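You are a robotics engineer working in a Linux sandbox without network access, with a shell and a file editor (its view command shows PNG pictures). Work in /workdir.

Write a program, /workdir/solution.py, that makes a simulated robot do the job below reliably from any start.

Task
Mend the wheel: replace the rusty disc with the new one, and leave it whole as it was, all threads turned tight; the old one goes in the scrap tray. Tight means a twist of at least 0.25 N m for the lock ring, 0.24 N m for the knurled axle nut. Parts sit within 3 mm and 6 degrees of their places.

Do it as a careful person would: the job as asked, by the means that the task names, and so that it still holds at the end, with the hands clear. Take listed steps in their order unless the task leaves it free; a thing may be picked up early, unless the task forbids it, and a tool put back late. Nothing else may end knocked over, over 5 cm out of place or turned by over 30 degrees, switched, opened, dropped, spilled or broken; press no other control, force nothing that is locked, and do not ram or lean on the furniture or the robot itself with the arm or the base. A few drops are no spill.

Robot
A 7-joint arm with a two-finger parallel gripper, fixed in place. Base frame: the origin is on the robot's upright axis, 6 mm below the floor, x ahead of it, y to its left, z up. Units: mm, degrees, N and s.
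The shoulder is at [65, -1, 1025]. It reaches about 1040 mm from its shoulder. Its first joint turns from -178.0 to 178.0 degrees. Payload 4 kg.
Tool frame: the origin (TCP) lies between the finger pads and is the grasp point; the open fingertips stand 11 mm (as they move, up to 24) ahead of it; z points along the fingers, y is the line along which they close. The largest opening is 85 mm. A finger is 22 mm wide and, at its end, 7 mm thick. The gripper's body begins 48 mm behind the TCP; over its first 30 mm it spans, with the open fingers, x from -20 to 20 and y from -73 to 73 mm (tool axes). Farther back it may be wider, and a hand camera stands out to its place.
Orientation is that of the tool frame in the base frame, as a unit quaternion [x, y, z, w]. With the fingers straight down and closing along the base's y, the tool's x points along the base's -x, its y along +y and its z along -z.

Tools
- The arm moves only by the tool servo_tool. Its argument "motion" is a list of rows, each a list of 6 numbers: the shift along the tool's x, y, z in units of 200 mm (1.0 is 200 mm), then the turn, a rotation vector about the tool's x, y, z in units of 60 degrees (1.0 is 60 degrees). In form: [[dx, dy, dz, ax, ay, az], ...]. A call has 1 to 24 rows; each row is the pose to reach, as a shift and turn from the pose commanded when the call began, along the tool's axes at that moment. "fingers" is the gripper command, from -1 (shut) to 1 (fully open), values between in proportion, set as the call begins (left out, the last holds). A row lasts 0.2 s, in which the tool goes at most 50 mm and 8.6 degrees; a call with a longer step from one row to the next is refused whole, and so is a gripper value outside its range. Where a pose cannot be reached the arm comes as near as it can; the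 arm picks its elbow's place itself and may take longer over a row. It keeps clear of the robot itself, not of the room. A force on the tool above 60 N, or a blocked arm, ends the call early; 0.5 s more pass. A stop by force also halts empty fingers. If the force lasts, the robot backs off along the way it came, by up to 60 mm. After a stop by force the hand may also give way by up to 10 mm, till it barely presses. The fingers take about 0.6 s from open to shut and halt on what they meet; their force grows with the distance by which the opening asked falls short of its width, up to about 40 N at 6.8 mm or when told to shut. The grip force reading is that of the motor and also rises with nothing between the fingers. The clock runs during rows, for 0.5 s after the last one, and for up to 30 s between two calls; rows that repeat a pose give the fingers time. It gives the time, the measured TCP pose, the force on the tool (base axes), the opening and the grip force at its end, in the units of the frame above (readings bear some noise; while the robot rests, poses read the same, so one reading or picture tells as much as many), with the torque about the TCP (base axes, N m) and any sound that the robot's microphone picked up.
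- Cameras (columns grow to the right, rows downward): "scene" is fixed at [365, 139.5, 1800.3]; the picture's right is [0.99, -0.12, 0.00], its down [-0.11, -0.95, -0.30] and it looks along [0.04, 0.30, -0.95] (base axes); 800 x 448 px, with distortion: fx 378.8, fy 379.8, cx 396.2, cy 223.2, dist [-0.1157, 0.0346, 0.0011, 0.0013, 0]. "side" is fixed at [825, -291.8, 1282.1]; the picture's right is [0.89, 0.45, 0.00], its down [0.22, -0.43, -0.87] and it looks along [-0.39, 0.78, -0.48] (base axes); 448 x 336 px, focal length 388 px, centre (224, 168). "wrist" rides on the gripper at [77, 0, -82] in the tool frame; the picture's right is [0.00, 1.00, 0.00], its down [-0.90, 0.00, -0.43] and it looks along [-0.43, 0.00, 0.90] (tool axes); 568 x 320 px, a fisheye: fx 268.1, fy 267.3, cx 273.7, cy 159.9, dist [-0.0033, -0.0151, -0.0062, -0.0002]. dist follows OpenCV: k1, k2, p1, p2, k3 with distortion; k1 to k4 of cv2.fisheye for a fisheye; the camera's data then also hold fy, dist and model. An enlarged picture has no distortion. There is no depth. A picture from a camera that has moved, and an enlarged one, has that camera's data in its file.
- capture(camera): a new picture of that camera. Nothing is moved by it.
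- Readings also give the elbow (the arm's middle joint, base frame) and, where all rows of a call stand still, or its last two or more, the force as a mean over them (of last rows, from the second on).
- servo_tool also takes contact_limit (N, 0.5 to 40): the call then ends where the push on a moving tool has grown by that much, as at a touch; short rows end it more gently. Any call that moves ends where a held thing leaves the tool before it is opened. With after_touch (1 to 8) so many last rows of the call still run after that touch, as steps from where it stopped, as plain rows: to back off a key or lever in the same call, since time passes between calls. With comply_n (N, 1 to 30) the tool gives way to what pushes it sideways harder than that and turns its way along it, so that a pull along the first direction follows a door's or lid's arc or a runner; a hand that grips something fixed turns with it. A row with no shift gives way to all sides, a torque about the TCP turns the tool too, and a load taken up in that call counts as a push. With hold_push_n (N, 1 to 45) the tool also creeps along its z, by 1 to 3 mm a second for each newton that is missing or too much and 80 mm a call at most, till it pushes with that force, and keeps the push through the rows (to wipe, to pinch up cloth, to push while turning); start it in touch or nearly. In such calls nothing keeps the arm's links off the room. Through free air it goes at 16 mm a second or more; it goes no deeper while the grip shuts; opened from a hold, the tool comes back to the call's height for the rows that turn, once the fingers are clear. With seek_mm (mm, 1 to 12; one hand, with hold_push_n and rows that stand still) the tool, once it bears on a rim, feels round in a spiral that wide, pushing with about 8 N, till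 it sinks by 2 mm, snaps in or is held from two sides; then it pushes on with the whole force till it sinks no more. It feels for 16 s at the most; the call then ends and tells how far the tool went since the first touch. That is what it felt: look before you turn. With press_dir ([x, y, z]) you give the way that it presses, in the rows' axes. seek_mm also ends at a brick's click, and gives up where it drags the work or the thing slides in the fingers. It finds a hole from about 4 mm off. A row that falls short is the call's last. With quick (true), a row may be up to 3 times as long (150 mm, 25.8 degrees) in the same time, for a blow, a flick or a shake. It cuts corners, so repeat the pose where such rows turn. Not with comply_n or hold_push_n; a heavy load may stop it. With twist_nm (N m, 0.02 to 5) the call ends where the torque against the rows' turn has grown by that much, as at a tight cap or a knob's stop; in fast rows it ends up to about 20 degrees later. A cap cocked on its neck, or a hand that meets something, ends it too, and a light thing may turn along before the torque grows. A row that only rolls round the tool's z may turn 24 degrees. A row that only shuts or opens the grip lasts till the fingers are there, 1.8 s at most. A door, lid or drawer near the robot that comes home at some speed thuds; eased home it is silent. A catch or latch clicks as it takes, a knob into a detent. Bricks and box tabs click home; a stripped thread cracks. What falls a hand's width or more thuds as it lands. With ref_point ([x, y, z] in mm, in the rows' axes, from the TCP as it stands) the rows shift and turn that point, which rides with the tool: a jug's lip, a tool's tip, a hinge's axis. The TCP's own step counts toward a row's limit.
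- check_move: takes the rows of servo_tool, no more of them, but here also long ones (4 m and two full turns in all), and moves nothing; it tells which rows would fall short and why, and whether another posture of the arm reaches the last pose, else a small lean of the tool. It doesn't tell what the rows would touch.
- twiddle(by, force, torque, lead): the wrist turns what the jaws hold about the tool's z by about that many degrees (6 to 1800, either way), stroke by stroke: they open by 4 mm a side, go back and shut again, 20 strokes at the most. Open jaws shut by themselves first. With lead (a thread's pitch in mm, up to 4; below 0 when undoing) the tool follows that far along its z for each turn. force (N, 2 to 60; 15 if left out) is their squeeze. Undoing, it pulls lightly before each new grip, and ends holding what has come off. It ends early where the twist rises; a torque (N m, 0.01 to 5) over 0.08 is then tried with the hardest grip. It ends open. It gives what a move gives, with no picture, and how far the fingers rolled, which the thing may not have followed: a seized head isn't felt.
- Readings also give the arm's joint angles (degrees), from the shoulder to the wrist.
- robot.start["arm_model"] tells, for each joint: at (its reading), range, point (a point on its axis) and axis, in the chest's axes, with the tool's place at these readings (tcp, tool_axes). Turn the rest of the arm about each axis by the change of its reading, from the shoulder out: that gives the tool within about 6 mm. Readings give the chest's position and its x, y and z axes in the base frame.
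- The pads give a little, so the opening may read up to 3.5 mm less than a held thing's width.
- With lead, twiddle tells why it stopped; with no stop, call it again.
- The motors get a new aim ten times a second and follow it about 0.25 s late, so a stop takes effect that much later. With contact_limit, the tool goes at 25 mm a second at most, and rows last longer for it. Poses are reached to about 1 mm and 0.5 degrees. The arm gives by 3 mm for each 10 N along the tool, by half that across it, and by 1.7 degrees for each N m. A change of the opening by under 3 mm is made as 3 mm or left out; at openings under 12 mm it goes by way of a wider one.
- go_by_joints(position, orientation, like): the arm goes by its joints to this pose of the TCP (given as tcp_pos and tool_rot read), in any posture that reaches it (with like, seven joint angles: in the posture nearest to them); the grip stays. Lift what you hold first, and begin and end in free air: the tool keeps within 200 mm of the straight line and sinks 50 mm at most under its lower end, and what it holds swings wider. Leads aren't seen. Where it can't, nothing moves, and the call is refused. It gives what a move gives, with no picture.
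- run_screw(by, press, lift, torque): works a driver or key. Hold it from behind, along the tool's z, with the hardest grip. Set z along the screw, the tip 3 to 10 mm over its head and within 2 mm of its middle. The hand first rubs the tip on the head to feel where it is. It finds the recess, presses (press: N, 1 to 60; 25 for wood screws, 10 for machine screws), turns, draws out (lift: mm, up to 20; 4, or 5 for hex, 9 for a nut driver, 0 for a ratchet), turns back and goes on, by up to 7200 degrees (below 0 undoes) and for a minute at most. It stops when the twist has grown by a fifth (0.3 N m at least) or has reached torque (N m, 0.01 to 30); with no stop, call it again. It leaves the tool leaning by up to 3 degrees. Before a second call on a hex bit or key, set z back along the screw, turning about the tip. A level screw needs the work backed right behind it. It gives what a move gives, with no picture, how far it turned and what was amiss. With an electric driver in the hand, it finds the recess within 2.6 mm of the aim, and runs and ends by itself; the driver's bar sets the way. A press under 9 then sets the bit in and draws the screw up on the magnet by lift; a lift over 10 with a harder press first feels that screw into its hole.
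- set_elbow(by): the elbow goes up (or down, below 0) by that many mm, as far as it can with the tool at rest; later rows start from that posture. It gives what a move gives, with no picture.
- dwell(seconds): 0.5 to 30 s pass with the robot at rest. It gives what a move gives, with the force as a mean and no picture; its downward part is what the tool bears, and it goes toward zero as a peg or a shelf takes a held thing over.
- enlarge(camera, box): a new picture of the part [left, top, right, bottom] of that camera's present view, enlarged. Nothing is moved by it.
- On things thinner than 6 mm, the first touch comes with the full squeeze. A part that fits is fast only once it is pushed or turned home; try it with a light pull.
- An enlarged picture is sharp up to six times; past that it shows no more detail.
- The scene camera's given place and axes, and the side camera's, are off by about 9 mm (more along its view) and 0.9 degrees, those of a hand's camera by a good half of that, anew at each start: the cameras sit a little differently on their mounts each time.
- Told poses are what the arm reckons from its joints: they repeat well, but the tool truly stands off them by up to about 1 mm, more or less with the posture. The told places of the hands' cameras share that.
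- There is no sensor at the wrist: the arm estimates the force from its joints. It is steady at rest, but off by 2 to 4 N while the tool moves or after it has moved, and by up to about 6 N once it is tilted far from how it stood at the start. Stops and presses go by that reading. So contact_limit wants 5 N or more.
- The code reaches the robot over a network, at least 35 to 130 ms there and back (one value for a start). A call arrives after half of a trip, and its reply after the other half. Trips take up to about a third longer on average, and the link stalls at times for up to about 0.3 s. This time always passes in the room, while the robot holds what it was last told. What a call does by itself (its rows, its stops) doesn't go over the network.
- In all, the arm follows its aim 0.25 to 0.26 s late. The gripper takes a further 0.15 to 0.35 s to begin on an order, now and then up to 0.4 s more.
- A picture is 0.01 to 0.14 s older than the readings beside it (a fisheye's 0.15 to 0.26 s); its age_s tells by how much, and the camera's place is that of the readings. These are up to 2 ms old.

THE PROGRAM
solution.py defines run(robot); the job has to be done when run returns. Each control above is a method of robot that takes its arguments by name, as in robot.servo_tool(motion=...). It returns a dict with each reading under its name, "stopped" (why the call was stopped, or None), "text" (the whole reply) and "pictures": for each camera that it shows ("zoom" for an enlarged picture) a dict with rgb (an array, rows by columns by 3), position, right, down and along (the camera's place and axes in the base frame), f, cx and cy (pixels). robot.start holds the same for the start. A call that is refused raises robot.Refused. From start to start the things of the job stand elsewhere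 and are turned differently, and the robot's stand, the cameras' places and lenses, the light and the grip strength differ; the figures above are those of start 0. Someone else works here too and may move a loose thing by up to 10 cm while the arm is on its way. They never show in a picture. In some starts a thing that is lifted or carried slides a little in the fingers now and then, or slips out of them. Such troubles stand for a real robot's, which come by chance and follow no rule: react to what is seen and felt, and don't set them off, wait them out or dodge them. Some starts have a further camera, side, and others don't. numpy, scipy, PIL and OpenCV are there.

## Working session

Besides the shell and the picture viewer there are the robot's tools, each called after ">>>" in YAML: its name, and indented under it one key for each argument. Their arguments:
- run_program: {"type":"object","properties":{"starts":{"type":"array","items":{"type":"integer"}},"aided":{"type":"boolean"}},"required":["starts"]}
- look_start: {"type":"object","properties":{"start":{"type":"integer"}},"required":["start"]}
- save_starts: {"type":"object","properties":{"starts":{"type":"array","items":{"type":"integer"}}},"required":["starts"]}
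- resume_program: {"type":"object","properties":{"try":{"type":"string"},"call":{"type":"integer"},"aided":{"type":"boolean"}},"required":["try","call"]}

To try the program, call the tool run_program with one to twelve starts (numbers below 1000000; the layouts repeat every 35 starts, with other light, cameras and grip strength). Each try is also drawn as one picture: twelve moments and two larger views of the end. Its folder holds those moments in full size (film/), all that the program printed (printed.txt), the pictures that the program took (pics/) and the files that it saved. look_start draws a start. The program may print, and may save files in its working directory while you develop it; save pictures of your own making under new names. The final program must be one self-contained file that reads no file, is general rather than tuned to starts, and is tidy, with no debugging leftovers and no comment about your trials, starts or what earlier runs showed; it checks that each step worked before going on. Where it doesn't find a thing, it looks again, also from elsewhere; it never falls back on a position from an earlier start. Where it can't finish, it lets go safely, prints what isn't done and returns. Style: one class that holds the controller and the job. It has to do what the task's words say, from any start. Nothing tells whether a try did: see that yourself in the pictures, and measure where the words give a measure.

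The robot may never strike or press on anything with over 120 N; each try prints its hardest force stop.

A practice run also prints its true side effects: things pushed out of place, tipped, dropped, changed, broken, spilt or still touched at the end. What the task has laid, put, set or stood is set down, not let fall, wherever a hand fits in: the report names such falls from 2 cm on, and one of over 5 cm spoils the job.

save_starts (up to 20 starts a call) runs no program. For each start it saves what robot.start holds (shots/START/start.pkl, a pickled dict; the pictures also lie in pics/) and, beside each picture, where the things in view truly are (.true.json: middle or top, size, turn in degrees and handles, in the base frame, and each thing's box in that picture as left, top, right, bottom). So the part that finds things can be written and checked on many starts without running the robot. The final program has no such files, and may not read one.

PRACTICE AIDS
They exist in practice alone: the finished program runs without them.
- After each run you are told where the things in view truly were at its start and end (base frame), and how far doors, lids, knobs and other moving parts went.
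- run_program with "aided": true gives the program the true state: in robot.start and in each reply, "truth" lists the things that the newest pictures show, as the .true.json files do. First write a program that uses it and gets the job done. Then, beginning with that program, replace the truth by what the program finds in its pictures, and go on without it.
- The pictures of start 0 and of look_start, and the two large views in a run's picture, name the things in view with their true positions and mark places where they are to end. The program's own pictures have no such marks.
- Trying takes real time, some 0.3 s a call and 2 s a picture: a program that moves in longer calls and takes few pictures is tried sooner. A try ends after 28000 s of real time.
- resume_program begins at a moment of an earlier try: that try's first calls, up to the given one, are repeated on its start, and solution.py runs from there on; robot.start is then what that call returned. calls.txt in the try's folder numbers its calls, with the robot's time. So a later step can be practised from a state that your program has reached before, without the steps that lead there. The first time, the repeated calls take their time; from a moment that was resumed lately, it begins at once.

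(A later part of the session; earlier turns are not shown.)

```bash
cd /workdir && cat src/d_motion.py src/e_find.py
```

```text
    # ---------------------------------------------------------------- moving

    @staticmethod
    def wrap(angle, period=360.0):
        return (angle + period / 2) % period - period / 2

    @staticmethod
    def bearing(vector):
        return np.degrees(np.arctan2(vector[1], vector[0]))

    @staticmethod
    def apart(points, other):
        """The level distance between points."""
        return np.linalg.norm((points - other)[..., :2], axis=-1)

    def heading(self, point):
        """The direction of a point from the arm's first joint."""
        return self.bearing(point - SHOULDER)

    def attitude(self, yaw, lean=0.0):
        """Tool axes with the camera towards yaw and the fingers leaning that way too."""
        return self.turn(UP * yaw) @ np.diag([1.0, -1.0, -1.0]) @ self.turn([0, lean, 0])

    @staticmethod
    def within_reach(point, axes):
        """The point, or if it is too far for the tool held so, the nearest one at its height."""
        wrist = point - HAND * axes[:, 2] - SHOULDER
        limit = np.sqrt((UPPER_ARM + FOREARM - 6) ** 2 - wrist[2] ** 2)
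        return point - np.r_[wrist[:2], 0] * max(0, 1 - limit / np.linalg.norm(wrist[:2]))

    def reachable(self, point, axes):
        """Whether the arm, elbow up, can hold the tool so."""
        wrist = point - HAND * axes[:, 2] - SHOULDER
        span = np.linalg.norm(wrist)
        if not 380 < span < UPPER_ARM + FOREARM - 6:
            return False
        sag = np.degrees(np.arccos((span ** 2 + FOREARM ** 2 - UPPER_ARM ** 2)
                                   / (2 * span * FOREARM)))
        hinge = np.cross(UP, wrist)
        forearm = self.turn(hinge / np.linalg.norm(hinge) * sag) @ wrist / span
        return forearm @ axes[:, 2] > np.cos(np.radians(114))

    def note(self, reply):
        """Keeps a reply's readings; a held part rides with the tool."""
        self.reading = reply
        self.tool = Record(axes=Rotation.from_quat(reply["tool_rot"]).as_matrix(),
                           origin=np.array(reply["tcp_pos"], float), opening=reply["grip_width"])
        if self.held:
            self.held.axes = self.tool.axes @ self.hold.axes
            self.held.origin = self.tool.origin + self.tool.axes @ self.hold.origin

    def adopt_pose(self):
        """Takes the measured pose as the commanded one, with the yaw on the wrist's own turn."""
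        axes = self.tool.axes
        near = self.heading(self.tool.origin) + self.reading["joint angles"][6]
        self.aim = Record(origin=self.tool.origin.copy(), axes=axes, checks=0,
                          yaw=near + self.wrap(self.bearing(axes[:, 1]) + 90 - near),
                          lean=np.degrees(np.arctan2(axes[2, 0], -axes[2, 2])))

    def rest(self):
        """Lets the arm settle in free air, and corrects the reckoning of the commanded pose."""
        self.note(self.robot.dwell(seconds=0.5))
        aim = self.aim
        aim.checks = min(aim.checks + 1, 4)
        twist = Rotation.from_matrix(self.tool.axes @ aim.axes.T).as_rotvec(degrees=True)
        aim.origin = aim.origin + (self.tool.origin - aim.origin) / (aim.checks + 1)
        aim.axes = self.turn(twist / (aim.checks + 1)) @ aim.axes
        self.check_hold()

    def check_hold(self):
        if self.held and ("left the tool" in (self.reading["stopped"] or "")
                          or self.tool.opening < self.hold.width - 7):
            part, self.held = self.held, None
            part.lost = True
            raise self.Mishap(f"the {part.name} slipped out of the fingers")

    def servo(self, rows, **options):
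        """Runs rows of shifts (mm) and turns (degrees); returns False if a limit ended them."""
        motion = np.array(rows, float) / [200, 200, 200, 60, 60, 60]
        self.note(self.robot.servo_tool(motion=motion.tolist(), **options))
        stop = self.reading["stopped"] or ""
        short = "out of reach" in self.reading["text"]
        if short or "hold_push_n" in options or (stop and "row's line" not in stop):
            self.adopt_pose()
        self.check_hold()
        if short or (stop and "asked" not in stop and "hold_push_n" not in options):
            raise self.Mishap(stop or "a pose was out of reach")
        return not stop

    def follow(self, poses, **options):
        """Goes through poses (x, y, z, yaw, lean); returns False if a touch ended the move."""
        for first in range(0, len(poses), 20):
            aim, leg = self.aim, poses[first:first + 20]
            rows = [np.r_[(pose[:3] - aim.origin) @ aim.axes, Rotation.from_matrix(
                aim.axes.T @ self.attitude(*pose[3:])).as_rotvec(degrees=True)] for pose in leg]
            arrived, end = self.servo(rows, **options), leg[-1]
            if not arrived:
                start = np.r_[aim.origin, aim.yaw, aim.lean]
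                way = end - start
                done = (self.tool.origin - aim.origin) @ way[:3] / (way[:3] @ way[:3] + 1e-9)
                end, aim.checks = start + way * np.clip(done, 0, 1), 0
            aim.origin, (aim.yaw, aim.lean), aim.axes = end[:3], end[3:], self.attitude(*end[3:])
            if not arrived:
                return False
        return True

    def line(self, point, yaw, lean, step):
        """Poses on the straight way to a goal; what is None stays as it is."""
        aim = self.aim
        start = np.r_[aim.origin, aim.yaw, aim.lean]
        way = np.r_[aim.origin if point is None else point, aim.yaw if yaw is None else yaw,
                    aim.lean if lean is None else lean] - start
        count = int(max(np.linalg.norm(way[:3]) / step, np.linalg.norm(way[3:]) / 8)) + 1
        return start + way * np.arange(1, count + 1)[:, None] / count

    def move(self, point=None, yaw=None, lean=None, step=45.0, **options):
        return self.follow(self.line(point, yaw, lean, step), **options)

    def feel(self, point, step=4.0):
        """Moves slowly to a point; returns False if something was touched on the way."""
        return self.move(point, step=step, contact_limit=TOUCH)

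    def clear_height(self, points, lean=0.0):
        """The least heights at which the TCP passes over everything at these points."""
        hang, girth = 26.0, self.tool.opening / 2 + 58 + 2 * max(abs(lean), abs(self.aim.lean))
        if self.held:
            hang = max(hang, self.tool.origin[2] - self.underside(self.held))
            girth = max(girth, self.held.radius + 28)
        near_axle = self.apart(points, self.wheel.origin) < girth
        return self.wheel.origin[2] + np.where(near_axle, AXLE_TIP, TYRE_TOP) + hang + 12

    def pace(self):
        """The length of a row's step: parts are carried gently."""
        return 14.0 if self.held else 28.0

    def rise(self):
        height = self.clear_height(self.aim.origin)
        if self.aim.origin[2] < height - 4:
            self.move(self.within_reach(np.r_[self.aim.origin[:2], height], self.aim.axes),
                      step=self.pace())

    def travel(self, point, yaw, lean=0.0):
        """Goes to a point, or as far over it as is clear, passing over the wheel and its axle."""
        self.rise()
        step = self.pace()
        point = np.r_[point[:2], max(point[2], self.clear_height(point, lean))]
        poses = self.line(self.within_reach(point, self.attitude(yaw, lean)), yaw, lean, step)
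        need = self.clear_height(poses[:, :3], lean)
        need[0], need[-1] = max(need[0], self.aim.origin[2] - step), point[2]
        rows_apart = np.abs(np.subtract.outer(*[np.arange(len(poses))] * 2))
        poses[:, 2] = np.minimum((need - step * rows_apart).max(axis=1),
                                 self.aim.origin[2] + 34 * (rows_apart[0] + 1))
        for pose in poses:
            pose[:3] = self.within_reach(pose[:3], self.attitude(*pose[3:]))
        self.follow(poses)

    def roll(self, angle, rise=0.0, step=23.0, **options):
        """Turns the upright tool anticlockwise seen from above; False if a twist ended it."""
        count = int(abs(angle) / step) + 1
        rows = [np.array([0, 0, -rise, 0, 0, -angle]) * k / count for k in range(1, count + 1)]
        if not self.servo(rows, **options):
            return False
        self.aim.origin = self.aim.origin - self.aim.axes[:, 2] * rise
        self.aim.axes, self.aim.yaw = self.aim.axes @ self.turn(-UP * angle), self.aim.yaw + angle
        return True

    def set_opening(self, opening):
        if abs(min(opening, 85) - self.tool.opening) > 3:
            self.servo([np.zeros(6)], fingers=float(np.clip(opening / 42.5 - 1, -1, 1)))

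    def look(self, point=None, radius=None, settle=True):
        """A view from the hand: all of it, or enlarged round a point."""
        if settle:
            self.rest()
        if point is None:
            picture = self.robot.capture(camera="wrist")["pictures"]["wrist"]
            return self.make_view(picture, self.tool)
        self.lens.axes = self.tool.axes @ self.mount.axes
        self.lens.origin = self.tool.origin + self.tool.axes @ self.mount.origin
        return self.enlarge("wrist", self.lens, point, radius)

    def enlarge(self, camera, whole, point, radius):
        """An enlarged view of the part of a camera's whole view that lies round a point."""
        size = np.array(whole.image.shape[1::-1])
        half = int(np.clip(radius * self.resolution(whole, point), 45, size[1] // 2))
        middle = np.clip(self.project(whole, point), half, size - half).astype(int)
        reply = self.robot.enlarge(camera=camera, box=np.r_[middle - half, middle + half].tolist())
        return self.make_view(reply["pictures"]["zoom"], whole.tool and self.tool)


    # ---------------------------------------------------------------- finding

    def scan(self, view, thing, centre, reach, step, attitudes):
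        """The likeliest poses of a level thing round a centre, as (axes, origin), best first."""
        tile = step * (2 * round(50 / step) + 1)
        shifts = self.grid((tile / 2, tile / 2, 0), step)
        before, hits, best = (thing.axes, thing.origin), [], []
        for middle in centre + self.grid((reach + tile / 2, reach + tile / 2, 0), tile):
            thing.origin, thing.axes = middle, attitudes[0]
            if 300 < self.apart(middle, SHOULDER) < 1000 and self.shown(view, thing) > 0.2:
                score = self.search(view, thing, attitudes, shifts, step)
                hits.append((score * self.shown(view, thing) ** 0.5, thing.axes, thing.origin))
        thing.axes, thing.origin = before
        for _, axes, origin in sorted(hits, key=lambda hit: -hit[0]):
            if all(self.apart(origin, other) > thing.radius for _, other in best):
                best.append((axes, origin))
        return best

    def shown(self, view, thing):
        """The share of a thing's edges that are in view."""
        return len(self.outline(view, thing)[0]) / len(thing.edges)

    def fit_level(self, view, thing, reach, lift=1.0):
        """Fits a level thing within reach of its pose; lift is the doubt about its height."""
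        thing.axes = self.turn(UP * self.bearing(thing.axes[:, 0]))
        slack = [5, 5, lift, 1e-3, 1e-3, 5]
        if thing.radius < 60:
            self.search(view, thing, [thing.axes], self.grid((reach, reach, 0), 2), 2)
            self.search(view, thing, self.spins(thing, 6), self.grid((2, 2, lift), 0.5), 0.7)
            return self.refine([view], thing, slack, (0.6, 0.4, 0.3, 0.2))
        if reach:
            self.search(view, thing, self.spins(thing, 10), self.grid((reach, reach, 0), 3), 3)
        self.refine([view], thing, slack, (5, 4, 3, 2) if reach else (2, 1))
        self.search(view, thing, self.spins(thing, 40), np.zeros((1, 3)), 1.5)
        return self.refine([view], thing, slack, (2, 1, 0.6, 0.4))

    def fit_sketch(self, view, part, point):
        """The rough pose of a part that is seen near a point, at any tilt, and its match."""
        sketch = self.sketch(part)
        sketch.origin = point - UP * part.height / 2
        ray = point - self.eye(view)[1]
        shifts = self.grid((8, 8, 0), 2) + ray * np.array([-0.08, 0, 0.08])[:, None, None]
        attitudes = self.tumbles(90 if part.radius < 60 else 40)
        return sketch, self.search(view, sketch, attitudes, shifts.reshape(-1, 3), 2.5)

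    def fit_tumbled(self, view, part, point):
        """Fits a part that may lie at any tilt; returns the share of its edges found."""
        sketch, _ = self.fit_sketch(view, part, point)
        self.refine([view], sketch, [10] * 6, (4, 3, 2, 2, 1, 1))
        part.axes, part.origin = sketch.axes, sketch.origin
        self.search(view, part, self.spins(part, 40), np.zeros((1, 3)), 1)
        return self.refine([view], part, [5] * 6, (1.5, 1, 0.6, 0.4, 0.3))

    def place_stack(self):
        for part in self.stack:
            part.origin = self.wheel.origin + UP * part.level

    def fit_wheel(self, view, reach, lift=0.4):
        """Fits the wheel's pose, by its disc or its bare hub; keeps the old pose if that fails."""
        wheel, before = self.wheel, (self.wheel.axes, self.wheel.origin)
        marks = self.stack[0].edges + UP * DISC_SEAT if self.stack else self.hub_edges
        for span in (0, reach):
            wheel.axes, wheel.origin = before
            if span:
                for part in self.stack:
                    part.origin = None
                wheel.edges = self.rim_edges
                self.search(view, wheel, [wheel.axes], self.grid((span, span, 0), 4), 4)
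            self.place_stack()
            wheel.edges = np.vstack([marks, self.tip_edges])
            found = self.fit_level(view, wheel, 9 if span else 0, lift)
            if found > FOUND + 0.1:
                break
        if found < FOUND:
            wheel.axes, wheel.origin = before
        elif self.table:
            wheel.origin[2] = before[1][2]
        self.place_stack()
        return found >= FOUND

    def spot_wheel(self, view):
        """Looks for the wheel all over a view."""
        wheel, before = self.wheel, self.wheel.origin
        wheel.edges = self.rim_edges
        for part in self.stack:
            part.origin = None
        centre = np.r_[SHOULDER[:2], before[2]]
        for wheel.axes, wheel.origin in self.scan(view, wheel, centre, 900, 5, [np.eye(3)])[:2]:
            close = self.look(wheel.origin + UP * DISC_SEAT, 120, settle=False)
            if self.fit_wheel(close, 20, 0.4 if self.table else 12):
                return True
        wheel.origin = before
        return False

    def spot_tray(self, view):
        """Looks for the tray round its last place; three of its sides have to show."""
        tray, before = self.tray, self.tray.origin
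        centre = np.r_[before[:2], self.wheel.origin[2]]
        for tray.axes, tray.origin in self.scan(view, tray, centre, 200, 4, self.spins(tray, 12))[:2]:
            if self.fit_level(view, tray, 9, 0.3) * self.shown(view, tray) > 0.68:
                return True
        tray.origin = before
        return False

    def top_view(self, view, cells):
        """The picture's colours at the cells of a square lattice."""
        side = round(np.sqrt(len(cells)))
        pixels = self.project(view, cells).astype(np.float32).reshape(side, side, 2)
        return cv2.remap(view.image, pixels, None, cv2.INTER_LINEAR, borderMode=cv2.BORDER_REPLICATE)

    def blobs(self, view):
        """Where patches as big as a collar or a boss stand out, the clearest first."""
        cells = self.wheel.origin + self.grid((660, 660, 0), 3)
        image = cv2.GaussianBlur(self.top_view(view, cells), (0, 0), 4)
        xx, yy, xy = (cv2.Sobel(image, -1, *order) for order in ((2, 0), (0, 2), (1, 1)))
        bulge = (xx * yy - xy ** 2).sum(axis=2)
        peaks = np.flatnonzero(bulge == cv2.dilate(bulge, np.ones((9, 9), np.uint8)))
        points = cells[peaks[np.argsort(-bulge.ravel()[peaks])]]
        rays = self.eye(view)[1] - points
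        high, low = (points + rays * height / rays[:, 2:] for height in (72, 10))
        points = np.where(self.apart(high, self.wheel.origin)[:, None] < 150, high, low)
        return points[self.visible(view, points, [])]

    def spot_part(self, view, part):
        """Looks for a part all over a view, and closely at each likely place."""
        others = [self.middle(other) for other in self.besides(part)
                  if other not in (self.wheel, self.tray, *self.stack)]
        likely = []
        for point in self.blobs(view)[:16]:
            if all(np.linalg.norm(point - other) > 20 for other in others):
                sketch, score = self.fit_sketch(view, part, point)
                likely.append((score, self.middle(sketch)))
        likely.sort(key=lambda hit: -hit[0])
        print("== likely", [(round(s, 2), p.round()) for s, p in likely[:4]])
        return any(self.confirm(part, point) for score, point in likely[:3] if score > 0.3)

    def confirm(self, part, point):
        """Looks closely whether a part lies at a point, and how."""
        before = part.axes, part.origin
        view = self.look(point, part.radius + 25, settle=False)
        found = self.fit_tumbled(view, part, point)
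        print("== confirm", part.name, round(found, 2), self.middle(part), round(self.tilt(part)), round(self.underside(part) - self.wheel.origin[2], 1), round(self.shown(view, part), 2))
        if found > FOUND + 0.05 and self.underside(part) > self.wheel.origin[2] - 12:
            return True
        part.axes, part.origin = before
        return False

    def overviews(self, point):
        """Wide views from high up: round a point first, then round the wheel and to its sides."""
        wheel = self.wheel.origin
        sides = [SHOULDER + self.turn(UP * turn) @ (wheel - SHOULDER) for turn in (35, -35)]
        if not self.held:
            self.rise()
            self.set_opening(85)
        for centre, turn in product((point, wheel, *sides), (0, 120, -120)):
            self.travel(np.r_[centre[:2], wheel[2] + 210], self.heading(centre) + turn)
            yield self.look()

    def locate(self, thing):
        """Finds a thing that is not where it was."""
        wheel, near = self.wheel, thing.origin
        for view in self.overviews(near):
            if thing is wheel:
                found = self.spot_wheel(view)
            elif thing is self.tray:
                found = self.spot_tray(view)
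            else:
                entry = wheel.origin + UP * (thing.seat + thing.thread + thing.height / 2)
                found = (self.apart(near, wheel.origin) < 40 and self.confirm(thing, entry)
                         or self.spot_part(view, thing))
                if found and np.linalg.norm(self.middle(thing) - entry) < 5 + thing.thread:
                    thing.level = thing.origin[2] - wheel.origin[2]
                    self.stack.append(thing)
            if found:
                thing.lost = False
                return
        raise self.Mishap(f"the {thing.name} was not found")

    def find_wheel(self):
        """Finds the wheel anywhere: the scene camera says where to look first."""
        wheel = self.wheel
        centre = np.r_[SHOULDER[:2], USUAL_TABLE_HEIGHT]
        for heading in (None, None, 45, 0, -45, -90, 90, 135):
            wheel.edges, wheel.origin = self.rim_edges, centre
            if heading is None:
                scene = self.make_view(self.robot.capture(camera="scene")["pictures"]["scene"])
                hits = self.scan(scene, wheel, centre, 900, 6, [np.eye(3)])
                if not hits:
                    continue
                heading = self.heading(hits[0][1])
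            self.swing_to(heading, centre[2] + 320)
            if self.spot_wheel(self.look()):
                return
        wheel.origin = None
        raise self.Mishap("the wheel was not found")

    def swing_to(self, heading, height):
        """Brings the hand close in and high up, elbow up, to look out in a direction."""
        self.move(np.r_[self.aim.origin[:2], max(self.aim.origin[2], height - 100)])
        point = np.r_[(SHOULDER + 440 * self.turn(UP * heading)[:, 0])[:2], height]
        axes = Rotation.from_matrix(self.attitude(heading + 110))
        self.note(self.robot.go_by_joints(position=point.tolist(),
                                          orientation=axes.as_quat().tolist(),
                                          like=[heading, 20, 0, 85, 0, 75, 110]))
        self.adopt_pose()

    def calibrate(self):
        """Finds the error of the camera's mount from views all round the axle, and the wheel's
        height by a touch on the axle's tip. Returns wide views of the table."""
        wheel, views, seen_at, wide = self.wheel, [], [], []
        heading = self.heading(wheel.origin)
        stations = [(turn, (0, 0, -210)) for turn in (110, 0, -110)]
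        stations += [(-45, (-70, 70, -180)), (45, (-70, -70, -180))]
        stations += [(turn, (0, 0, -158)) for turn in range(150, -151, -60)]
        for turn, offset in stations:
            point = wheel.origin + self.attitude(heading + turn) @ offset
            if self.apart(point, self.aim.origin) > 20:
                self.travel(point, heading + turn)
            self.move(point, heading + turn)
            view = self.look(wheel.origin + UP * 80, 85)
            if not self.fit_wheel(view, 30, 5):
                raise self.Mishap("the wheel was lost from view")
            views.append(view)
            seen_at.append(wheel.origin)
            wheel.origin = np.mean(seen_at, axis=0)
            if offset[2] < -200:
                wide.append(self.look(settle=False))
        self.place_stack()
        found = self.refine(views, wheel, [20, 20, 20, 0.1, 0.1, 5], (2, 2, 2, 1, 1, 0.6, 0.4),
                            seen_at=np.array(seen_at))
        if found < FOUND:
            self.camera_error = np.zeros(6)
            raise self.Mishap("the views of the wheel do not agree")
        self.move(wheel.origin + UP * (AXLE_TIP + 45), heading - 90)
        self.set_opening(0)
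        if self.feel(wheel.origin + UP * (AXLE_TIP + 8), step=2.0):
            raise self.Mishap("the axle was not where it was seen")
        error = self.tool.origin[2] + PAD_GIVE - self.fingertips(0) - AXLE_TIP - wheel.origin[2]
        print("== cal", found, error, self.camera_error, wheel.origin)
        self.camera_error[:3] += error * UP @ views[0].axes
        wheel.origin = wheel.origin + error * UP
        self.place_stack()
        self.rise()
        return wide

    def map_table(self, views):
        """Marks where the views show bare table, the room at each place, and what stands behind."""
        cells = self.wheel.origin + self.grid((600, 600, 0), 5)
        open_ground = np.ones(len(cells), bool)
        for thing in self.besides(None):
            open_ground &= self.apart(cells, thing.origin) > thing.radius + 25
        round_wheel = self.apart(cells, self.wheel.origin) < 2 * TYRE_RADIUS
        votes = np.zeros(len(cells))
        for view in views:
            seen = open_ground & self.visible(view, cells, self.besides(None))
            colour = np.log(self.top_view(view, cells)).reshape(-1, 3)
            colour -= np.median(colour[seen & round_wheel], axis=0)
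            shade = colour.mean(axis=1)
            plain = (np.abs(shade) < 0.17) & (np.abs(colour - shade[:, None]).max(axis=1) < 0.05)
            votes += seen * np.where(plain, 1.0, -0.9)
        foreign = (votes < 0).astype(np.uint8).reshape(round(np.sqrt(len(cells))), -1)
        foreign = cv2.morphologyEx(foreign, cv2.MORPH_OPEN, np.ones((3, 3), np.uint8))
        room = 5 * cv2.distanceTransform(1 - foreign, cv2.DIST_L2, 5).ravel()
        behind = self.apart(cells, SHOULDER) > self.apart(self.wheel.origin, SHOULDER) + 100
        self.table = Record(cells=cells[votes > 0], room=room[votes > 0],
                            tall=cells[behind & (room == 5)])

    def free_spot(self, part):
        """A bare place on the table, in reach and near the part, with room for the fingers."""
        cells = self.table.cells
        margin = np.minimum(self.table.room - part.radius - 20, 685 - self.apart(cells, SHOULDER))
        for other in self.besides(part):
            margin = np.minimum(margin, self.apart(cells, other.origin) - other.radius
                                - max(part.radius + 20, 65))
        merit = (np.minimum(self.table.room, 130) + 10 * np.minimum(margin, 0)
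                 - 0.3 * self.apart(cells, part.origin))
        if margin[merit.argmax()] < -20:
            raise self.Mishap(f"there is no room for the {part.name}")
        return cells[merit.argmax()].copy()

    def survey(self):
        """Finds the wheel, the tray, the new disc and the room on the table."""
        self.find_wheel()
        views, centre = self.calibrate(), self.wheel.origin
        hits = self.scan(views[1], self.tray, centre, 480, 5, self.spins(self.tray, 9))
        self.tray.origin, self.new_disc.origin = hits[0][1] if hits else centre, centre + [50, 0, 0]
        self.tray.lost = self.new_disc.lost = True
        self.locate(self.new_disc)
        self.locate(self.tray)
        self.map_table(views)
```

```bash
cd /workdir && cat src/f_handle.py src/g_axle.py src/h_job.py
```

```text
    # ---------------------------------------------------------------- handling

    @staticmethod
    def span(part, axes):
        """A part's size between fingers that are held so."""
        return part.height if abs(part.axes[:, 2] @ axes[:, 1]) > 0.7 else part.width

    def grip(self, part):
        """Shuts the fingers on a part, which from then on rides with the tool."""
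        self.servo([np.zeros(6)], fingers=-1.0)
        if not -4.5 < self.tool.opening - self.span(part, self.tool.axes) < 2:
            raise self.Mishap(f"the fingers missed the {part.name}")
        self.note_hold(part)

    def note_hold(self, part):
        self.held = part
        self.hold = Record(axes=self.tool.axes.T @ part.axes, width=self.tool.opening,
                           origin=(part.origin - self.tool.origin) @ self.tool.axes)

    def release(self):
        self.held = None
        self.set_opening(self.hold.width + 14)

    def upright_lean(self):
        """The lean of the tool at which the held part stands upright, if there is one."""
        x, y, z = self.hold.axes[:, 2]
        return np.degrees(np.arctan2(x, -z)) if abs(y) < 0.7 else 0.0

    def fit_held(self):
        """Looks how the held part sits between the fingers."""
        part = self.held
        view, frame = self.look(self.middle(part), part.radius + 14), self.tool.axes
        part.origin = part.origin - frame[:, 1] * self.hold.origin[1]
        attitudes = [self.turn(frame[:, 1] * tilt) @ axes
                     for tilt in (0, -5, 5) for axes in self.spins(part, 6)]
        before = part.axes, part.origin
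        for reach in (0, 6):
            part.axes, part.origin = before
            if reach:
                self.search(view, part, attitudes, self.grid((3, 0, reach), 0.75) @ frame.T, 0.8)
            found = self.refine([view], part, [3, 0.3, 3, 1, 5, 5], (1.5, 1, 0.6, 0.4, 0.3), frame)
            if found > FOUND + 0.1:
                break
        print("== held", round(found, 2))
        if found < FOUND:
            part.axes, part.origin = before
            return False
        self.note_hold(part)
        return True

    def clearance(self, point, axes, part):
        """The least gap between the hand at a pose and everything other than a part."""
        boxes = np.vstack([self.hand_boxes(part.width + 14),
                           [((20, -30, -125), (100, 30, -65)), ((-45, -45, -HAND), (45, 45, -110))]])
        lattice = self.grid((2, 2, 2), 1) / 4 + 0.5
        points = (boxes[:, :1] + lattice * (boxes[:, 1:] - boxes[:, :1])).reshape(-1, 3)
        points, gaps = points @ axes.T + point, []
        for thing in self.besides(part):
            x, y, z = ((points - thing.origin) @ thing.axes).T
            off = np.hypot(x, y)
            gaps += [np.max([inner - off, off - outer, low - z, z - high], axis=0).min()
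                     for inner, outer, low, high in thing.solids]
        spine = point + np.array([[55, 0, -95], [0, 0, -100], [0, 0, -200], [0, 0, -HAND]]) @ axes.T
        behind = self.apart(self.table.tall[:, None], spine).min(initial=np.inf)
        return min(*gaps, behind / 3)

    def choose_pose(self, part, options):
        """Of the options (cost, TCP, yaw, lean), the one in reach that suits best."""
        best = None
        for cost, point, yaw, lean in sorted(options, key=lambda option: option[0]):
            if best and cost > best[0]:
                break
            axes, heading = self.attitude(yaw, lean), self.heading(point)
            turn = self.wrap(yaw - heading)
            above = np.r_[point[:2], max(point[2], self.clear_height(point, lean))]
            if abs(turn) < SWING and self.reachable(point, axes) and self.reachable(above, axes):
                squeeze = max(0, 25 - self.clearance(point, axes, part))
                cost += 0.02 * abs(turn) + 0.12 * squeeze ** 2
                if best is None or cost < best[0]:
                    best = cost, point, heading + turn, lean
        if best is None:
            raise self.Mishap(f"the place of the {part.name} is out of reach")
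        print("== pose", np.round(best[0], 1), best[1], round(best[2]), round(best[3]))
        return best[1:]

    def grip_point(self, part, axes):
        """The TCP at which the fingers, held so, take as much of a part as they can."""
        x, y, z = part.axes[:, 2] @ axes
        tip = self.fingertips(self.span(part, axes))
        if -z < 0.69:
            return self.middle(part) - axes[:, 2] * (tip - 6)
        corner = np.clip(-19 * x, -8, 8)
        height = part.grip_from + 2 + (11 - abs(corner)) * abs(x)
        return part.origin + part.axes[:, 2] * height - axes @ [corner, 0, tip]

    def grip_options(self, part):
        """The ways to grip a part as it lies; the sooner it can stand upright, the cheaper."""
        first = self.bearing(part.axes[:, 2]) if self.tilt(part) > 6 else self.heading(part.origin)
        for turn, lean in product(range(0, 360, 15), range(LEANS[0], LEANS[1] + 1, 5)):
            axes = self.attitude(first + turn, lean)
            x, y, z = part.axes[:, 2] @ axes
            upright = np.degrees(np.arctan2(x, -z))
            cost = 0.3 * abs(lean) + 25 * sum(np.trace(axes.T @ failed) > 2.7
                                              for failed in self.failed_grips)
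            if abs(y) < 0.27 and (part.radius < 60 or abs(upright) < 46):
                cost += (30 * (abs(upright) > 6) + 0.2 * abs(upright) + 100 * abs(y)
                         + 0.5 * abs(upright - np.clip(upright, *LEANS)))
            elif abs(y) > 0.94:
                cost += 100
            else:
                continue
            yield cost, self.grip_point(part, axes), first + turn, lean

    def look_again(self, part):
        """Fits a loose part afresh where it was."""
        before, middle = (part.axes, part.origin), self.middle(part)
        view = self.look(middle, part.radius + 25)
        found = 0
        if self.tilt(part) < 8 and abs(part.origin[2] - self.wheel.origin[2]) < 3:
            part.origin = np.r_[part.origin[:2], self.wheel.origin[2]]
            found = self.fit_level(view, part, 9)
        if found < FOUND + 0.15:
            found = self.fit_tumbled(view, part, middle)
            if part.axes[:, 2] @ before[0][:, 2] < 0:
                self.turn_over(part)
        print("== again", part.name, round(found, 2), self.middle(part) - middle, round(self.tilt(part)), round(self.underside(part) - self.wheel.origin[2], 1))
        if found < FOUND:
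            part.axes, part.origin = before
            part.lost = True
            raise self.Mishap(f"the {part.name} is not where it was")

    def pick_up(self, part):
        """Takes a part from where it lies."""
        self.set_opening(85)
        for _ in range(2):
            point, yaw, lean = self.choose_pose(part, self.grip_options(part))
            axes, before = self.attitude(yaw, lean), part.axes[:, 2]
            self.travel(point, yaw, lean)
            self.look_again(part)
            if part.axes[:, 2] @ before > 0.995:
                break
        self.set_opening(self.span(part, axes) + 14)
        point = self.grip_point(part, axes)
        self.move(np.r_[point[:2], self.aim.origin[2]])
        if self.feel(point + UP * 24, step=5):
            self.look_again(part)
            point = self.grip_point(part, axes)
            self.move(np.r_[point[:2], self.aim.origin[2]])
            if not self.feel(point, step=3):
                self.move(self.aim.origin + UP)
        self.failed_grips.append(axes)
        if self.aim.origin[2] > point[2] + 5:
            raise self.Mishap(f"the fingers met something on their way to the {part.name}")
        self.grip(part)
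        if not self.move(self.aim.origin + UP * 15, step=3, contact_limit=14):
            self.release()
            raise self.Mishap(f"the {part.name} is stuck")
        self.rise()
        self.failed_grips = []

    def set_down(self, part, spot):
        """Lowers the held part at a spot, as upright as can be, lets go and looks at it."""
        upright, heading, options = self.upright_lean(), self.heading(spot), []
        middle = self.hold.origin + self.hold.axes[:, 2] * part.height / 2
        for turn, more in product(range(-150, 151, 15), range(-15, 31, 3)):
            lean = np.clip(upright + more, *LEANS)
            point = spot + UP * part.height / 2 - self.attitude(heading + turn, lean) @ middle
            options.append((3 * abs(more), point, heading + turn, lean))
        point, yaw, lean = self.choose_pose(part, options)
        self.travel(point, yaw, lean)
        if self.feel(np.r_[point[:2], self.aim.origin[2] + spot[2] + 12 - self.underside(part)], 5):
            self.feel(point - UP * 4, step=1.5)
        gap = self.underside(part) - spot[2]
        print("== gap", part.name, round(gap, 1))
        if gap > 11:
            return False
        self.move(self.aim.origin + UP * 0.7)
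        self.release()
        part.origin = part.origin - UP * max(gap, 0)
        self.move(self.aim.origin + UP * 45, step=25)
        self.look_again(part)
        return True

    def park(self, part):
        """Stands the held part on the table; one that is left on its side is taken again."""
        for _ in range(4):
            spot = self.free_spot(part)
            if not self.set_down(part, spot):
                self.table.room[self.apart(self.table.cells, spot) < 70] = 0
            elif self.tilt(part) < 10:
                return
            else:
                self.pick_up(part)
        raise self.Mishap(f"the {part.name} could not be stood on the table")

    def scrap(self, part):
        """Lays the held disc in the tray."""
        tray = self.tray
        if self.set_down(part, tray.origin + UP * 4):
            self.locate(tray)
            x, y, z = (part.origin - tray.origin) @ tray.axes
            print("== in tray", x, y, z, self.tilt(part))
            if max(abs(x), abs(y)) < 25 and z < 10 and self.tilt(part) < 6:
                return
        tray.lost = True
        raise self.Mishap(f"the {part.name} is not in the tray")

    # ---------------------------------------------------------------- work on the axle

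    def look_at_wheel(self):
        """Fits the wheel afresh, from where the hand is; returns the view."""
        view = self.look(self.wheel.origin + UP * 80, 80)
        if not self.fit_wheel(view, 20):
            self.wheel.lost = True
            raise self.Mishap("the wheel is not where it was")
        return view

    def measure(self, part, doubt):
        """Looks at the wheel, and at the level of a part on it, known to within the doubt."""
        view = self.look_at_wheel()
        if part.radius < 60:
            view = self.look(self.middle(part), part.radius + 10 + doubt, settle=False)
        part.axes = self.turn(UP * self.bearing(part.axes[:, 0]))
        self.search(view, part, self.spins(part, 8) if part.radius < 60 else [self.wheel.axes],
                    self.grid((0, 0, doubt), 0.5), 0.7)
        found = self.refine([view], part, [0.15, 0.15, 2, 1e-3, 1e-3, 5], (0.6, 0.4, 0.3, 0.2))
        print("== level", part.name, round(part.origin[2] - self.wheel.origin[2], 2), round(found, 2), self.wheel.origin, round(self.bearing(self.wheel.axes[:, 0]), 1), round(self.bearing(part.axes[:, 0]), 1))
        if found < FOUND:
            self.stack.remove(part)
            part.lost = True
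            raise self.Mishap(f"the {part.name} was not seen on the axle")
        part.level = part.origin[2] - self.wheel.origin[2]
        self.place_stack()

    def axle_grip(self, part):
        """The TCP for a grip on the axle, with the palm clear of its tip."""
        point = self.grip_point(part, self.attitude(0))
        return np.r_[point[:2], max(point[2], self.wheel.origin[2] + AXLE_TIP - PALM)]

    def grip_on_axle(self, part, turn):
        """Grips a part on the axle, centred on what the camera sees, with the wrist so turned."""
        yaw = self.heading(self.wheel.origin) + turn
        if np.linalg.norm(self.aim.origin - self.axle_grip(part)) > 8:
            self.set_opening(85)
            self.travel(self.wheel.origin, yaw)
            self.measure(part, 6)
            self.set_opening(part.width + 14)
            self.move(self.wheel.origin + UP * (AXLE_TIP + 25))
            if not self.feel(self.axle_grip(part) + UP * 2, step=5):
                raise self.Mishap(f"the fingers met something on their way to the {part.name}")
        else:
            self.roll(yaw - self.aim.yaw)
        self.measure(part, 2.5)
        self.move(self.axle_grip(part), yaw, 0.0, step=3)
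        self.grip(part)

    def take_off(self, part):
        """Undoes the top part of the stack, if it is threaded, and lifts it off the axle."""
        lead = part.pitch * 2 * SWING / 360
        for _ in range(14):
            self.grip_on_axle(part, -SWING if part.pitch else 0)
            if part.pitch:
                self.roll(2 * SWING, rise=lead)
            part.level += lead
            if part.level > part.seat + part.thread - 1:
                here = self.aim.origin
                if self.move(here + UP * 7, step=1, contact_limit=TOUCH if part.pitch else 14):
                    self.stack.remove(part)
                    self.rise()
                    return
                self.move(here)
            self.release()
        raise self.Mishap(f"the {part.name} does not come off")

    def wriggle(self, twist):
        """Eases the held part over an edge: a light push, in small circles and twists."""
        aim, phase = self.aim, np.linspace(0, np.pi, 21)[1:]
        circles = 1.2 * np.sin(phase) * np.exp(5j * phase)
        self.follow(np.r_[aim.origin, aim.yaw, aim.lean] + np.c_[
            circles.real, circles.imag, -1.5 - phase / 2, twist * np.sin(2 * phase), 0 * phase])

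    def put_on(self, part):
        """Lowers the held part over the axle, to its seat or to the start of its thread."""
        wheel, disc = self.wheel, part.radius > 60
        if -self.hold.axes[2, 2] < np.cos(np.radians(7)):
            self.park(part)
            self.pick_up(part)
        yaw = self.heading(wheel.origin) - 45 * disc
        if disc:
            spin = self.bearing(part.axes[:, 0]) + yaw - self.aim.yaw
            yaw += self.wrap(self.bearing(wheel.axes[:, 0]) - spin, 60)
        hover = UP * (AXLE_TIP + 12)
        self.travel(wheel.origin + hover + self.attitude(yaw)
                    @ (([-70, 70, 0] if disc else [-25, 0, 0]) - self.hold.origin), yaw)
        print("== hold before", self.hold.origin, self.upright_lean())
        if not self.fit_held():
            raise self.Mishap(f"the {part.name} could not be made out in the fingers")
        print("== hold after", self.hold.origin, self.upright_lean(), self.hold.axes[1, 2])
        self.look_at_wheel()
        print("== wheel", wheel.origin, self.bearing(wheel.axes[:, 0]))
        if disc:
            yaw += self.wrap(self.bearing(wheel.axes[:, 0]) - self.bearing(part.axes[:, 0]), 60)
        lean = self.upright_lean()
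        centred = wheel.origin - self.attitude(yaw, lean) @ self.hold.origin
        self.move(centred + hover, yaw, lean, step=20)
        entry = part.seat + part.thread
        lowest = max(entry - 2.5, wheel.origin[2] + AXLE_TIP - PALM - centred[2])
        self.feel(centred + UP * (lowest + 9), step=3)
        for wriggles_left in (2, 1, 0):
            self.feel(centred + UP * lowest, step=1.5)
            print("== depth", part.name, round(part.origin[2] - wheel.origin[2], 1), round(lowest, 1))
            if part.origin[2] - wheel.origin[2] < max(entry + 2.5, lowest + 1.5):
                break
            if not wriggles_left:
                raise self.Mishap(f"the {part.name} did not go down the axle")
            self.wriggle(3.0 * disc)
        self.release()
        self.stack.append(part)
        part.level = entry
        if disc:
            self.move(wheel.origin + UP * 160, lean=0.0, step=25)
        else:
            self.move(self.axle_grip(part), lean=0.0)
        self.measure(part, 3)
        if part.level > entry + 1.5:
            raise self.Mishap(f"the {part.name} has not gone home")

    def tighten(self, part):
        """Screws a part down, stroke by stroke, till it is on its seat and resists the turn."""
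        lead, at_seat = part.pitch * 2 * SWING / 360, 0
        for _ in range(16):
            self.grip_on_axle(part, SWING)
            left = part.level - part.seat
            at_seat += left < 1
            if left > lead + 0.9:
                free = self.roll(-2 * SWING, rise=-lead, twist_nm=TIGHT)
            else:
                free = all(self.roll(-0.6 * SWING, rise=-0.3 * min(lead, max(left, 0)), step=4.5,
                                     twist_nm=TIGHT) for _ in range(3))
            firm = not free and not self.roll(-24, step=2, twist_nm=TIGHT - 0.05)
            part.level = max(part.seat, part.origin[2] - self.wheel.origin[2])
            self.release()
            if firm or at_seat == 3:
                self.measure(part, 2.5)
                if part.level < part.seat + 1.2:
                    return
        raise self.Mishap(f"the {part.name} does not get tight")

    # ---------------------------------------------------------------- the job

    def back_off(self):
        """Gets the hand clear after a mishap; a part still on the axle is left there."""
        self.adopt_pose()
        if self.held in self.stack:
            self.release()
        elif not self.held:
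            self.set_opening(min(85, self.tool.opening + 14))
        if self.wheel.origin is not None:
            self.rise()

    def insist(self, step, *arguments, attempts=8):
        """Does a step, afresh after each mishap; whatever was lost is looked for first."""
        for left in reversed(range(attempts)):
            try:
                if left < attempts - 1:
                    self.back_off()
                for thing in self.things:
                    if thing.lost and self.table:
                        self.locate(thing)
                return step(*arguments)
            except self.Mishap as mishap:
                if not left:
                    raise
                print(f"Trying again: {mishap}.")

    def fetch(self, part):
        if part in self.stack:
            self.take_off(part)
        elif not self.held:
            self.pick_up(part)

    def remove(self, part, put_away):
        self.fetch(part)
        put_away(part)

    def refit(self, part):
        if part not in self.stack or part.level > part.seat + part.thread + 1.5:
            self.fetch(part)
            self.put_on(part)
        if part.pitch:
            self.tighten(part)

    def mend(self):
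        self.insist(self.survey, attempts=3)
        for part in (self.nut, self.spacer, self.ring):
            self.insist(self.remove, part, self.park)
        self.insist(self.remove, self.old_disc, self.scrap)
        for part in (self.new_disc, self.ring, self.spacer, self.nut):
            self.insist(self.refit, part)
        self.rise()
```

```bash
cd /workdir && cat mk.sh spy.py body.py ed.py lg.sh off.py; ls runs | tail -30
```

```text
#!/bin/sh
cd /workdir && cat src/[a-y]_*.py spy.py ${1:-body.py} > solution.py && python3 -c "import ast;ast.parse(open('solution.py').read())"


import pickle, builtins, time as _time
np.set_printoptions(precision=2, suppress=True, linewidth=200)
_log = open('log.txt', 'w')
def print(*a):
    builtins.print(*a, file=_log, flush=True)
    if not str(a[0]).startswith(('  ', '==')): builtins.print(*a, '#%d' % Spy.n)
class Spy:
    n = 0
    def __init__(s, robot):
        s._r = robot; s.start = robot.start; s.Refused = robot.Refused; s.views = []; s.last = None; s.truth = {}
    def __getattr__(s, name):
        f = getattr(s._r, name)
        def call(**kw):
            r = f(**kw); Spy.n += 1
            for th in r.get('truth', []) or []:
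                if 'centre' in th or th['name'] not in s.truth:
                    old = s.truth.get(th['name'], {})
                    if 'centre' in old and np.linalg.norm(np.subtract(old['centre'], th['centre'])) > 1.5: print('    truth', th['name'], th['centre'], th['yaw'], th['tilt'])
                    s.truth[th['name']] = th
            if 'tcp_pos' in r:
                s.last = {k: v for k, v in r.items() if k not in ('pictures', 'truth')}
                if name != 'dwell':
                    R = Rotation.from_quat(r['tool_rot']).as_matrix()
                    o = {k[:7]: (round(v, 2) if isinstance(v, float) else v) for k, v in kw.items() if k not in ('motion', 'position', 'orientation', 'like')}
                    print('  #%d %.0fs' % (s.n, r['time']), r['tcp_pos'], 'y%.1f' % (np.degrees(np.arctan2(R[1, 1], R[0, 1])) + 90), np.degrees(R[:2, 2]).round(1), 'F', r['wrist_force'], 'Tz', r['wrist_torque'][2], 'g', r['grip_width'], r['grip_force'], o if o else '')
                std = ('time', 'tcp_pos', 'tool_rot', 'wrist_force', 'wrist_torque', 'grip_width', 'grip_force', 'joint angles', 'elbow', 'chest', 'joints allow', 'mean force', 'stops so far', 'truth')
                for l in r['text'].split('\n'):
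                    if not l.startswith(std): print('      |', l[:300].split('; the commanded pose')[0])
            for cam, p in (r.get('pictures') or {}).items():
                print('  #%d picture %d %s' % (s.n, len(s.views), cam))
                s.views.append((cam, {k: v for k, v in p.items() if k != 'rgb'}, s.last, r.get('truth')))
            return r
        return call

def run(robot):
    import traceback
    spy = Spy(robot); m = WheelMender(spy)
    try:
        m.mend(); print('DONE')
    except Exception as e:
        print('  ' + traceback.format_exc()); print('FAILED', e)
        try:
            for k in range(2):
                spy.dwell(seconds=1); spy.capture(camera='scene'); spy.capture(camera='wrist')
            m.back_off()
        except Exception as e: print(e)
    print('  cpu', _time.process_time(), 'cal', m.camera_error)
    pickle.dump((m.camera_error, [(t.axes, t.origin) for t in m.things]), open('state.pkl', 'wb'))
    pickle.dump(spy.views, open('views.pkl', 'wb'))
    for t in spy.truth.values(): print('  ', t)
def sub(f,a,b):
    f='/workdir/src/'+f; s=open(f).read(); assert s.count(a)==1,(f,a,s.count(a)); open(f,'w').write(s.replace(a,b))
def swap(f,start,end,new):
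    f='/workdir/src/'+f; s=open(f).read(); a=s.index(start); b=s.index(end,a+1) if end else len(s); open(f,'w').write(s[:a]+new+s[b:])
#!/bin/sh
# lg.sh run from to
awk -v a=$2 -v b=$3 '{ if (match($0,/^  #[0-9]+/)) n=substr($0,4,RLENGTH-3)+0; if (n>=a && n<=b) print }' /workdir/runs/$1/log.txt | grep -v " picture " | sed -e 's/the force on the tool changed by as much as was asked/touch/' -e 's/  */ /g' | cut -c1-170
# offline helpers
import pickle,json,glob,sys,time,numpy as np,cv2
from scipy.spatial.transform import Rotation
np.set_printoptions(precision=2,suppress=True,linewidth=200)
src=''.join(open(f).read() for f in sorted(glob.glob('/workdir/src/[a-y]_*.py')))
exec(compile(src,'core','exec'))
def blank():
    m=WheelMender.__new__(WheelMender); m.make_things(); m.camera_error=np.zeros(6); m.stack=[m.old_disc,m.ring,m.spacer,m.nut]; m.held=m.hold=m.table=None; return m
def tool_of(r): return Record(axes=Rotation.from_quat(r['tool_rot']).as_matrix(),origin=np.array(r['tcp_pos'],float),opening=r['grip_width'])
def load(n):
    pic,r=pickle.load(open('/workdir/runs/'+n+'.pkl','rb')); v=WheelMender.make_view(pic,tool_of(r)); v.rgb=pic['rgb']; return v
def shot(i,cam='scene'):
    s=pickle.load(open(f'/workdir/shots/{i}/start.pkl','rb')); t={}
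    for th in json.load(open(f'/workdir/shots/{i}/pics/000_scene.true.json'))['things']: t.setdefault(th['name'],th)
    v=WheelMender.make_view(s['pictures'][cam],tool_of(s) if cam=='wrist' else None); v.rgb=s['pictures'][cam]['rgb']; return v,t
def paint(m,v,things,size=568,im=None):
    im=v.rgb[:,:,::-1].copy() if im is None else im
    for th in things:
        P,n=m.outline(v,th)
        if len(P)==0: continue
        off,w=m.edge_offsets(v,P,n,3); sc=m.resolution(v,th.origin)
        for q,o in zip(m.project(v,P),off): cv2.circle(im,tuple((q*16).astype(int)),14,(0,255,0) if abs(o)<1+.08*sc else (255,0,255),-1,cv2.LINE_AA,4)
    k=size/max(im.shape[:2]); return cv2.resize(im,None,fx=k,fy=k,interpolation=cv2.INTER_AREA)
def sheet(ims,cols=3,name='/workdir/pics/a.png'):
    H=max(i.shape[0] for i in ims); W=max(i.shape[1] for i in ims)
    ims=[cv2.copyMakeBorder(i,0,H-i.shape[0],0,W-i.shape[1],0) for i in ims]
    while len(ims)%cols: ims.append(ims[0]*0)
    cv2.imwrite(name,np.vstack([np.hstack(ims[i:i+cols]) for i in range(0,len(ims),cols)]))
def yaw_of(th): return np.degrees(np.arctan2(th.axes[1,0],th.axes[0,0]))
def tilt_of(th): return np.degrees(th.axes[:2,2])
def run_views(run):
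    L=pickle.load(open(f'/workdir/runs/{run}/views.pkl','rb'))
    files=sorted(glob.glob(f'/workdir/runs/{run}/pics/*.png')); files=[f for f in files if not f.split('/')[-1].startswith('000_')]
    files.sort(key=lambda f:int(f.split('/')[-1].split('_')[0])); files=files[len(files)-len(L):]
    def get(k):
        cam,p,r,tr=L[k]; p=dict(p,rgb=cv2.imread(files[k])[:,:,::-1].copy())
        v=WheelMender.make_view(p,tool_of(r) if np.linalg.norm(np.array(p['position'])-r['tcp_pos'])<150 else None); v.rgb=p['rgb']; v.truth={t['name']:t for t in tr or []}; v.file=files[k]; v.r=r; return v
    get.n=len(L); return get
015_start18
015_start26
015_start27
015_start30
015_start34
015_start6
016_start0
016_start18
016_start27
016_start6
017_start1
017_start10
017_start11
017_start12
017_start13
017_start2
017_start3
017_start4
017_start5
017_start7
017_start8
017_start9
018_start0
018_start10
018_start11
018_start12
018_start13
018_start3
018_start4
018_start8
```

```bash
cd /workdir && ./lg.sh 018_start4 0 80 | head -120; ls runs/018_start4 runs/018_start4/pics | head -40
```

```text
 #5 4s [400.0, 146.0, 1111.6] y180.0 [0. 0.] F [-0.2, 0.1, 0.0] Tz 0.0 g 85.1 0.0 
 #6 6s [406.3, 270.4, 1059.9] y148.1 [-0.1 0. ] F [1.4, 0.2, -0.2] Tz -0.02 g 85.1 0.1 
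 #10 10s [493.0, 350.8, 939.2] y148.7 [0.1 0.1] F [2.1, 0.6, -0.4] Tz -0.03 g 85.1 0.0 
 #11 11s [493.0, 350.3, 939.7] y148.7 [0.3 0. ] F [1.4, 0.9, -0.3] Tz -0.07 g 85.1 0.2 
Trying again: the wheel was lost from view.
 #15 14s [493.4, 350.6, 959.7] y149.1 [0.1 0.1] F [0.6, -0.7, -0.5] Tz -0.14 g 85.1 0.0 
 #16 16s [496.7, 49.5, 1060.3] y116.4 [0.1 0.2] F [2.2, -0.8, -0.2] Tz 0.0 g 85.1 0.0 
 #22 20s [497.2, 50.0, 1060.2] y116.4 [-0.4 0.1] F [3.1, -1.0, -1.8] Tz -0.02 g 85.1 0.0 
 #23 22s [406.6, 270.6, 1060.1] y148.0 [0.2 0.2] F [2.1, -0.2, -0.9] Tz 0.07 g 85.1 0.1 
 #27 25s [493.0, 349.8, 954.4] y148.8 [ 0. -0.4] F [2.5, -1.4, -1.2] Tz 0.04 g 85.1 0.1 
 #28 26s [492.6, 349.5, 954.9] y148.8 [ 0.2 -0.3] F [2.2, -0.4, -2.1] Tz 0.04 g 85.1 0.0 
 #32 31s [492.4, 350.8, 956.9] y39.0 [-0.3 0. ] F [1.7, 0.5, -0.7] Tz -0.07 g 85.1 0.0 
 #36 36s [494.0, 353.6, 957.3] y-71.1 [ 0. -0.2] F [2.6, -0.4, -0.7] Tz -0.09 g 85.1 0.1 
 #40 40s [418.3, 289.9, 928.9] y-5.8 [-0.1 0.2] F [1.6, 0.9, -1.1] Tz -0.07 g 85.1 0.0 
 #41 40s [418.4, 290.1, 927.5] y-6.1 [-0.1 0.1] F [1.7, 1.1, -1.1] Tz -0.06 g 85.1 0.1 
 #44 45s [418.9, 290.4, 927.7] y84.1 [-0.3 -0.2] F [1.0, 0.4, -1.1] Tz -0.04 g 85.1 0.1 
 #47 50s [496.7, 352.9, 927.5] y189.2 [ 0. -0.2] F [0.5, -0.5, -1.4] Tz -0.07 g 85.1 0.0 
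 #48 50s [496.6, 353.3, 905.2] y188.9 [ 0. -0.2] F [1.1, 0.1, -0.1] Tz -0.05 g 85.1 0.0 
 #51 54s [496.4, 353.4, 904.7] y129.0 [-0.2 -0.2] F [2.9, 1.1, 0.1] Tz -0.05 g 85.1 0.2 
 #54 58s [495.8, 352.7, 904.1] y68.9 [-0.1 -0.1] F [1.8, -0.1, -0.4] Tz -0.01 g 85.1 0.0 
 #57 61s [495.5, 353.4, 904.1] y8.9 [0.1 0.1] F [2.7, 1.1, -0.6] Tz -0.07 g 85.1 0.1 
 #60 65s [495.3, 352.8, 903.7] y-50.9 [ 0.2 -0.1] F [1.6, 0.0, -0.1] Tz -0.06 g 85.1 0.1 
 #63 68s [495.7, 353.1, 903.8] y248.8 [ 0.1 -0.1] F [2.1, -0.1, -0.5] Tz 0.01 g 85.1 0.1 
Trying again: the views of the wheel do not agree.
 #66 70s [495.2, 353.1, 928.4] y249.0 [-0.1 0.1] F [0.2, 0.1, -0.9] Tz 0.0 g 85.1 0.0 
 #68 72s [496.0, 352.7, 960.5] y248.9 [-0.2 0. ] F [1.5, -0.9, -2.2] Tz -0.07 g 85.1 0.0 
 #69 84s [407.1, 271.3, 1060.3] y147.7 [-0.1 -0.1] F [-0.6, -0.7, -1.8] Tz -0.09 g 85.1 0.0 
 #73 88s [492.4, 349.9, 955.1] y149.1 [0.2 0.2] F [1.1, -0.9, -0.7] Tz -0.06 g 85.1 0.0 
 #74 89s [491.9, 349.6, 955.9] y149.0 [0.2 0.2] F [1.0, -1.3, -0.7] Tz -0.02 g 85.1 0.1 
 #78 93s [492.3, 351.0, 957.1] y39.2 [0.1 0.1] F [1.6, -1.1, -0.5] Tz -0.04 g 85.1 0.1 
runs/018_start4:
calls.txt
film
film.png
log.txt
pics
printed.txt
solution.py
state.pkl
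views.pkl

runs/018_start4/pics:
000_scene.json
000_scene.png
000_side.json
000_side.png
000_wrist.json
000_wrist.png
003_wrist.json
003_wrist.png
004_scene.json
004_scene.png
009_wrist.json
009_wrist.png
010_zoom.json
010_zoom.png
014_zoom.json
014_zoom.png
015_scene.json
015_scene.png
019_wrist.json
019_wrist.png
020_zoom.json
020_zoom.png
022_zoom.json
022_zoom.png
023_scene.json
023_scene.png
027_wrist.json
027_wrist.png
```

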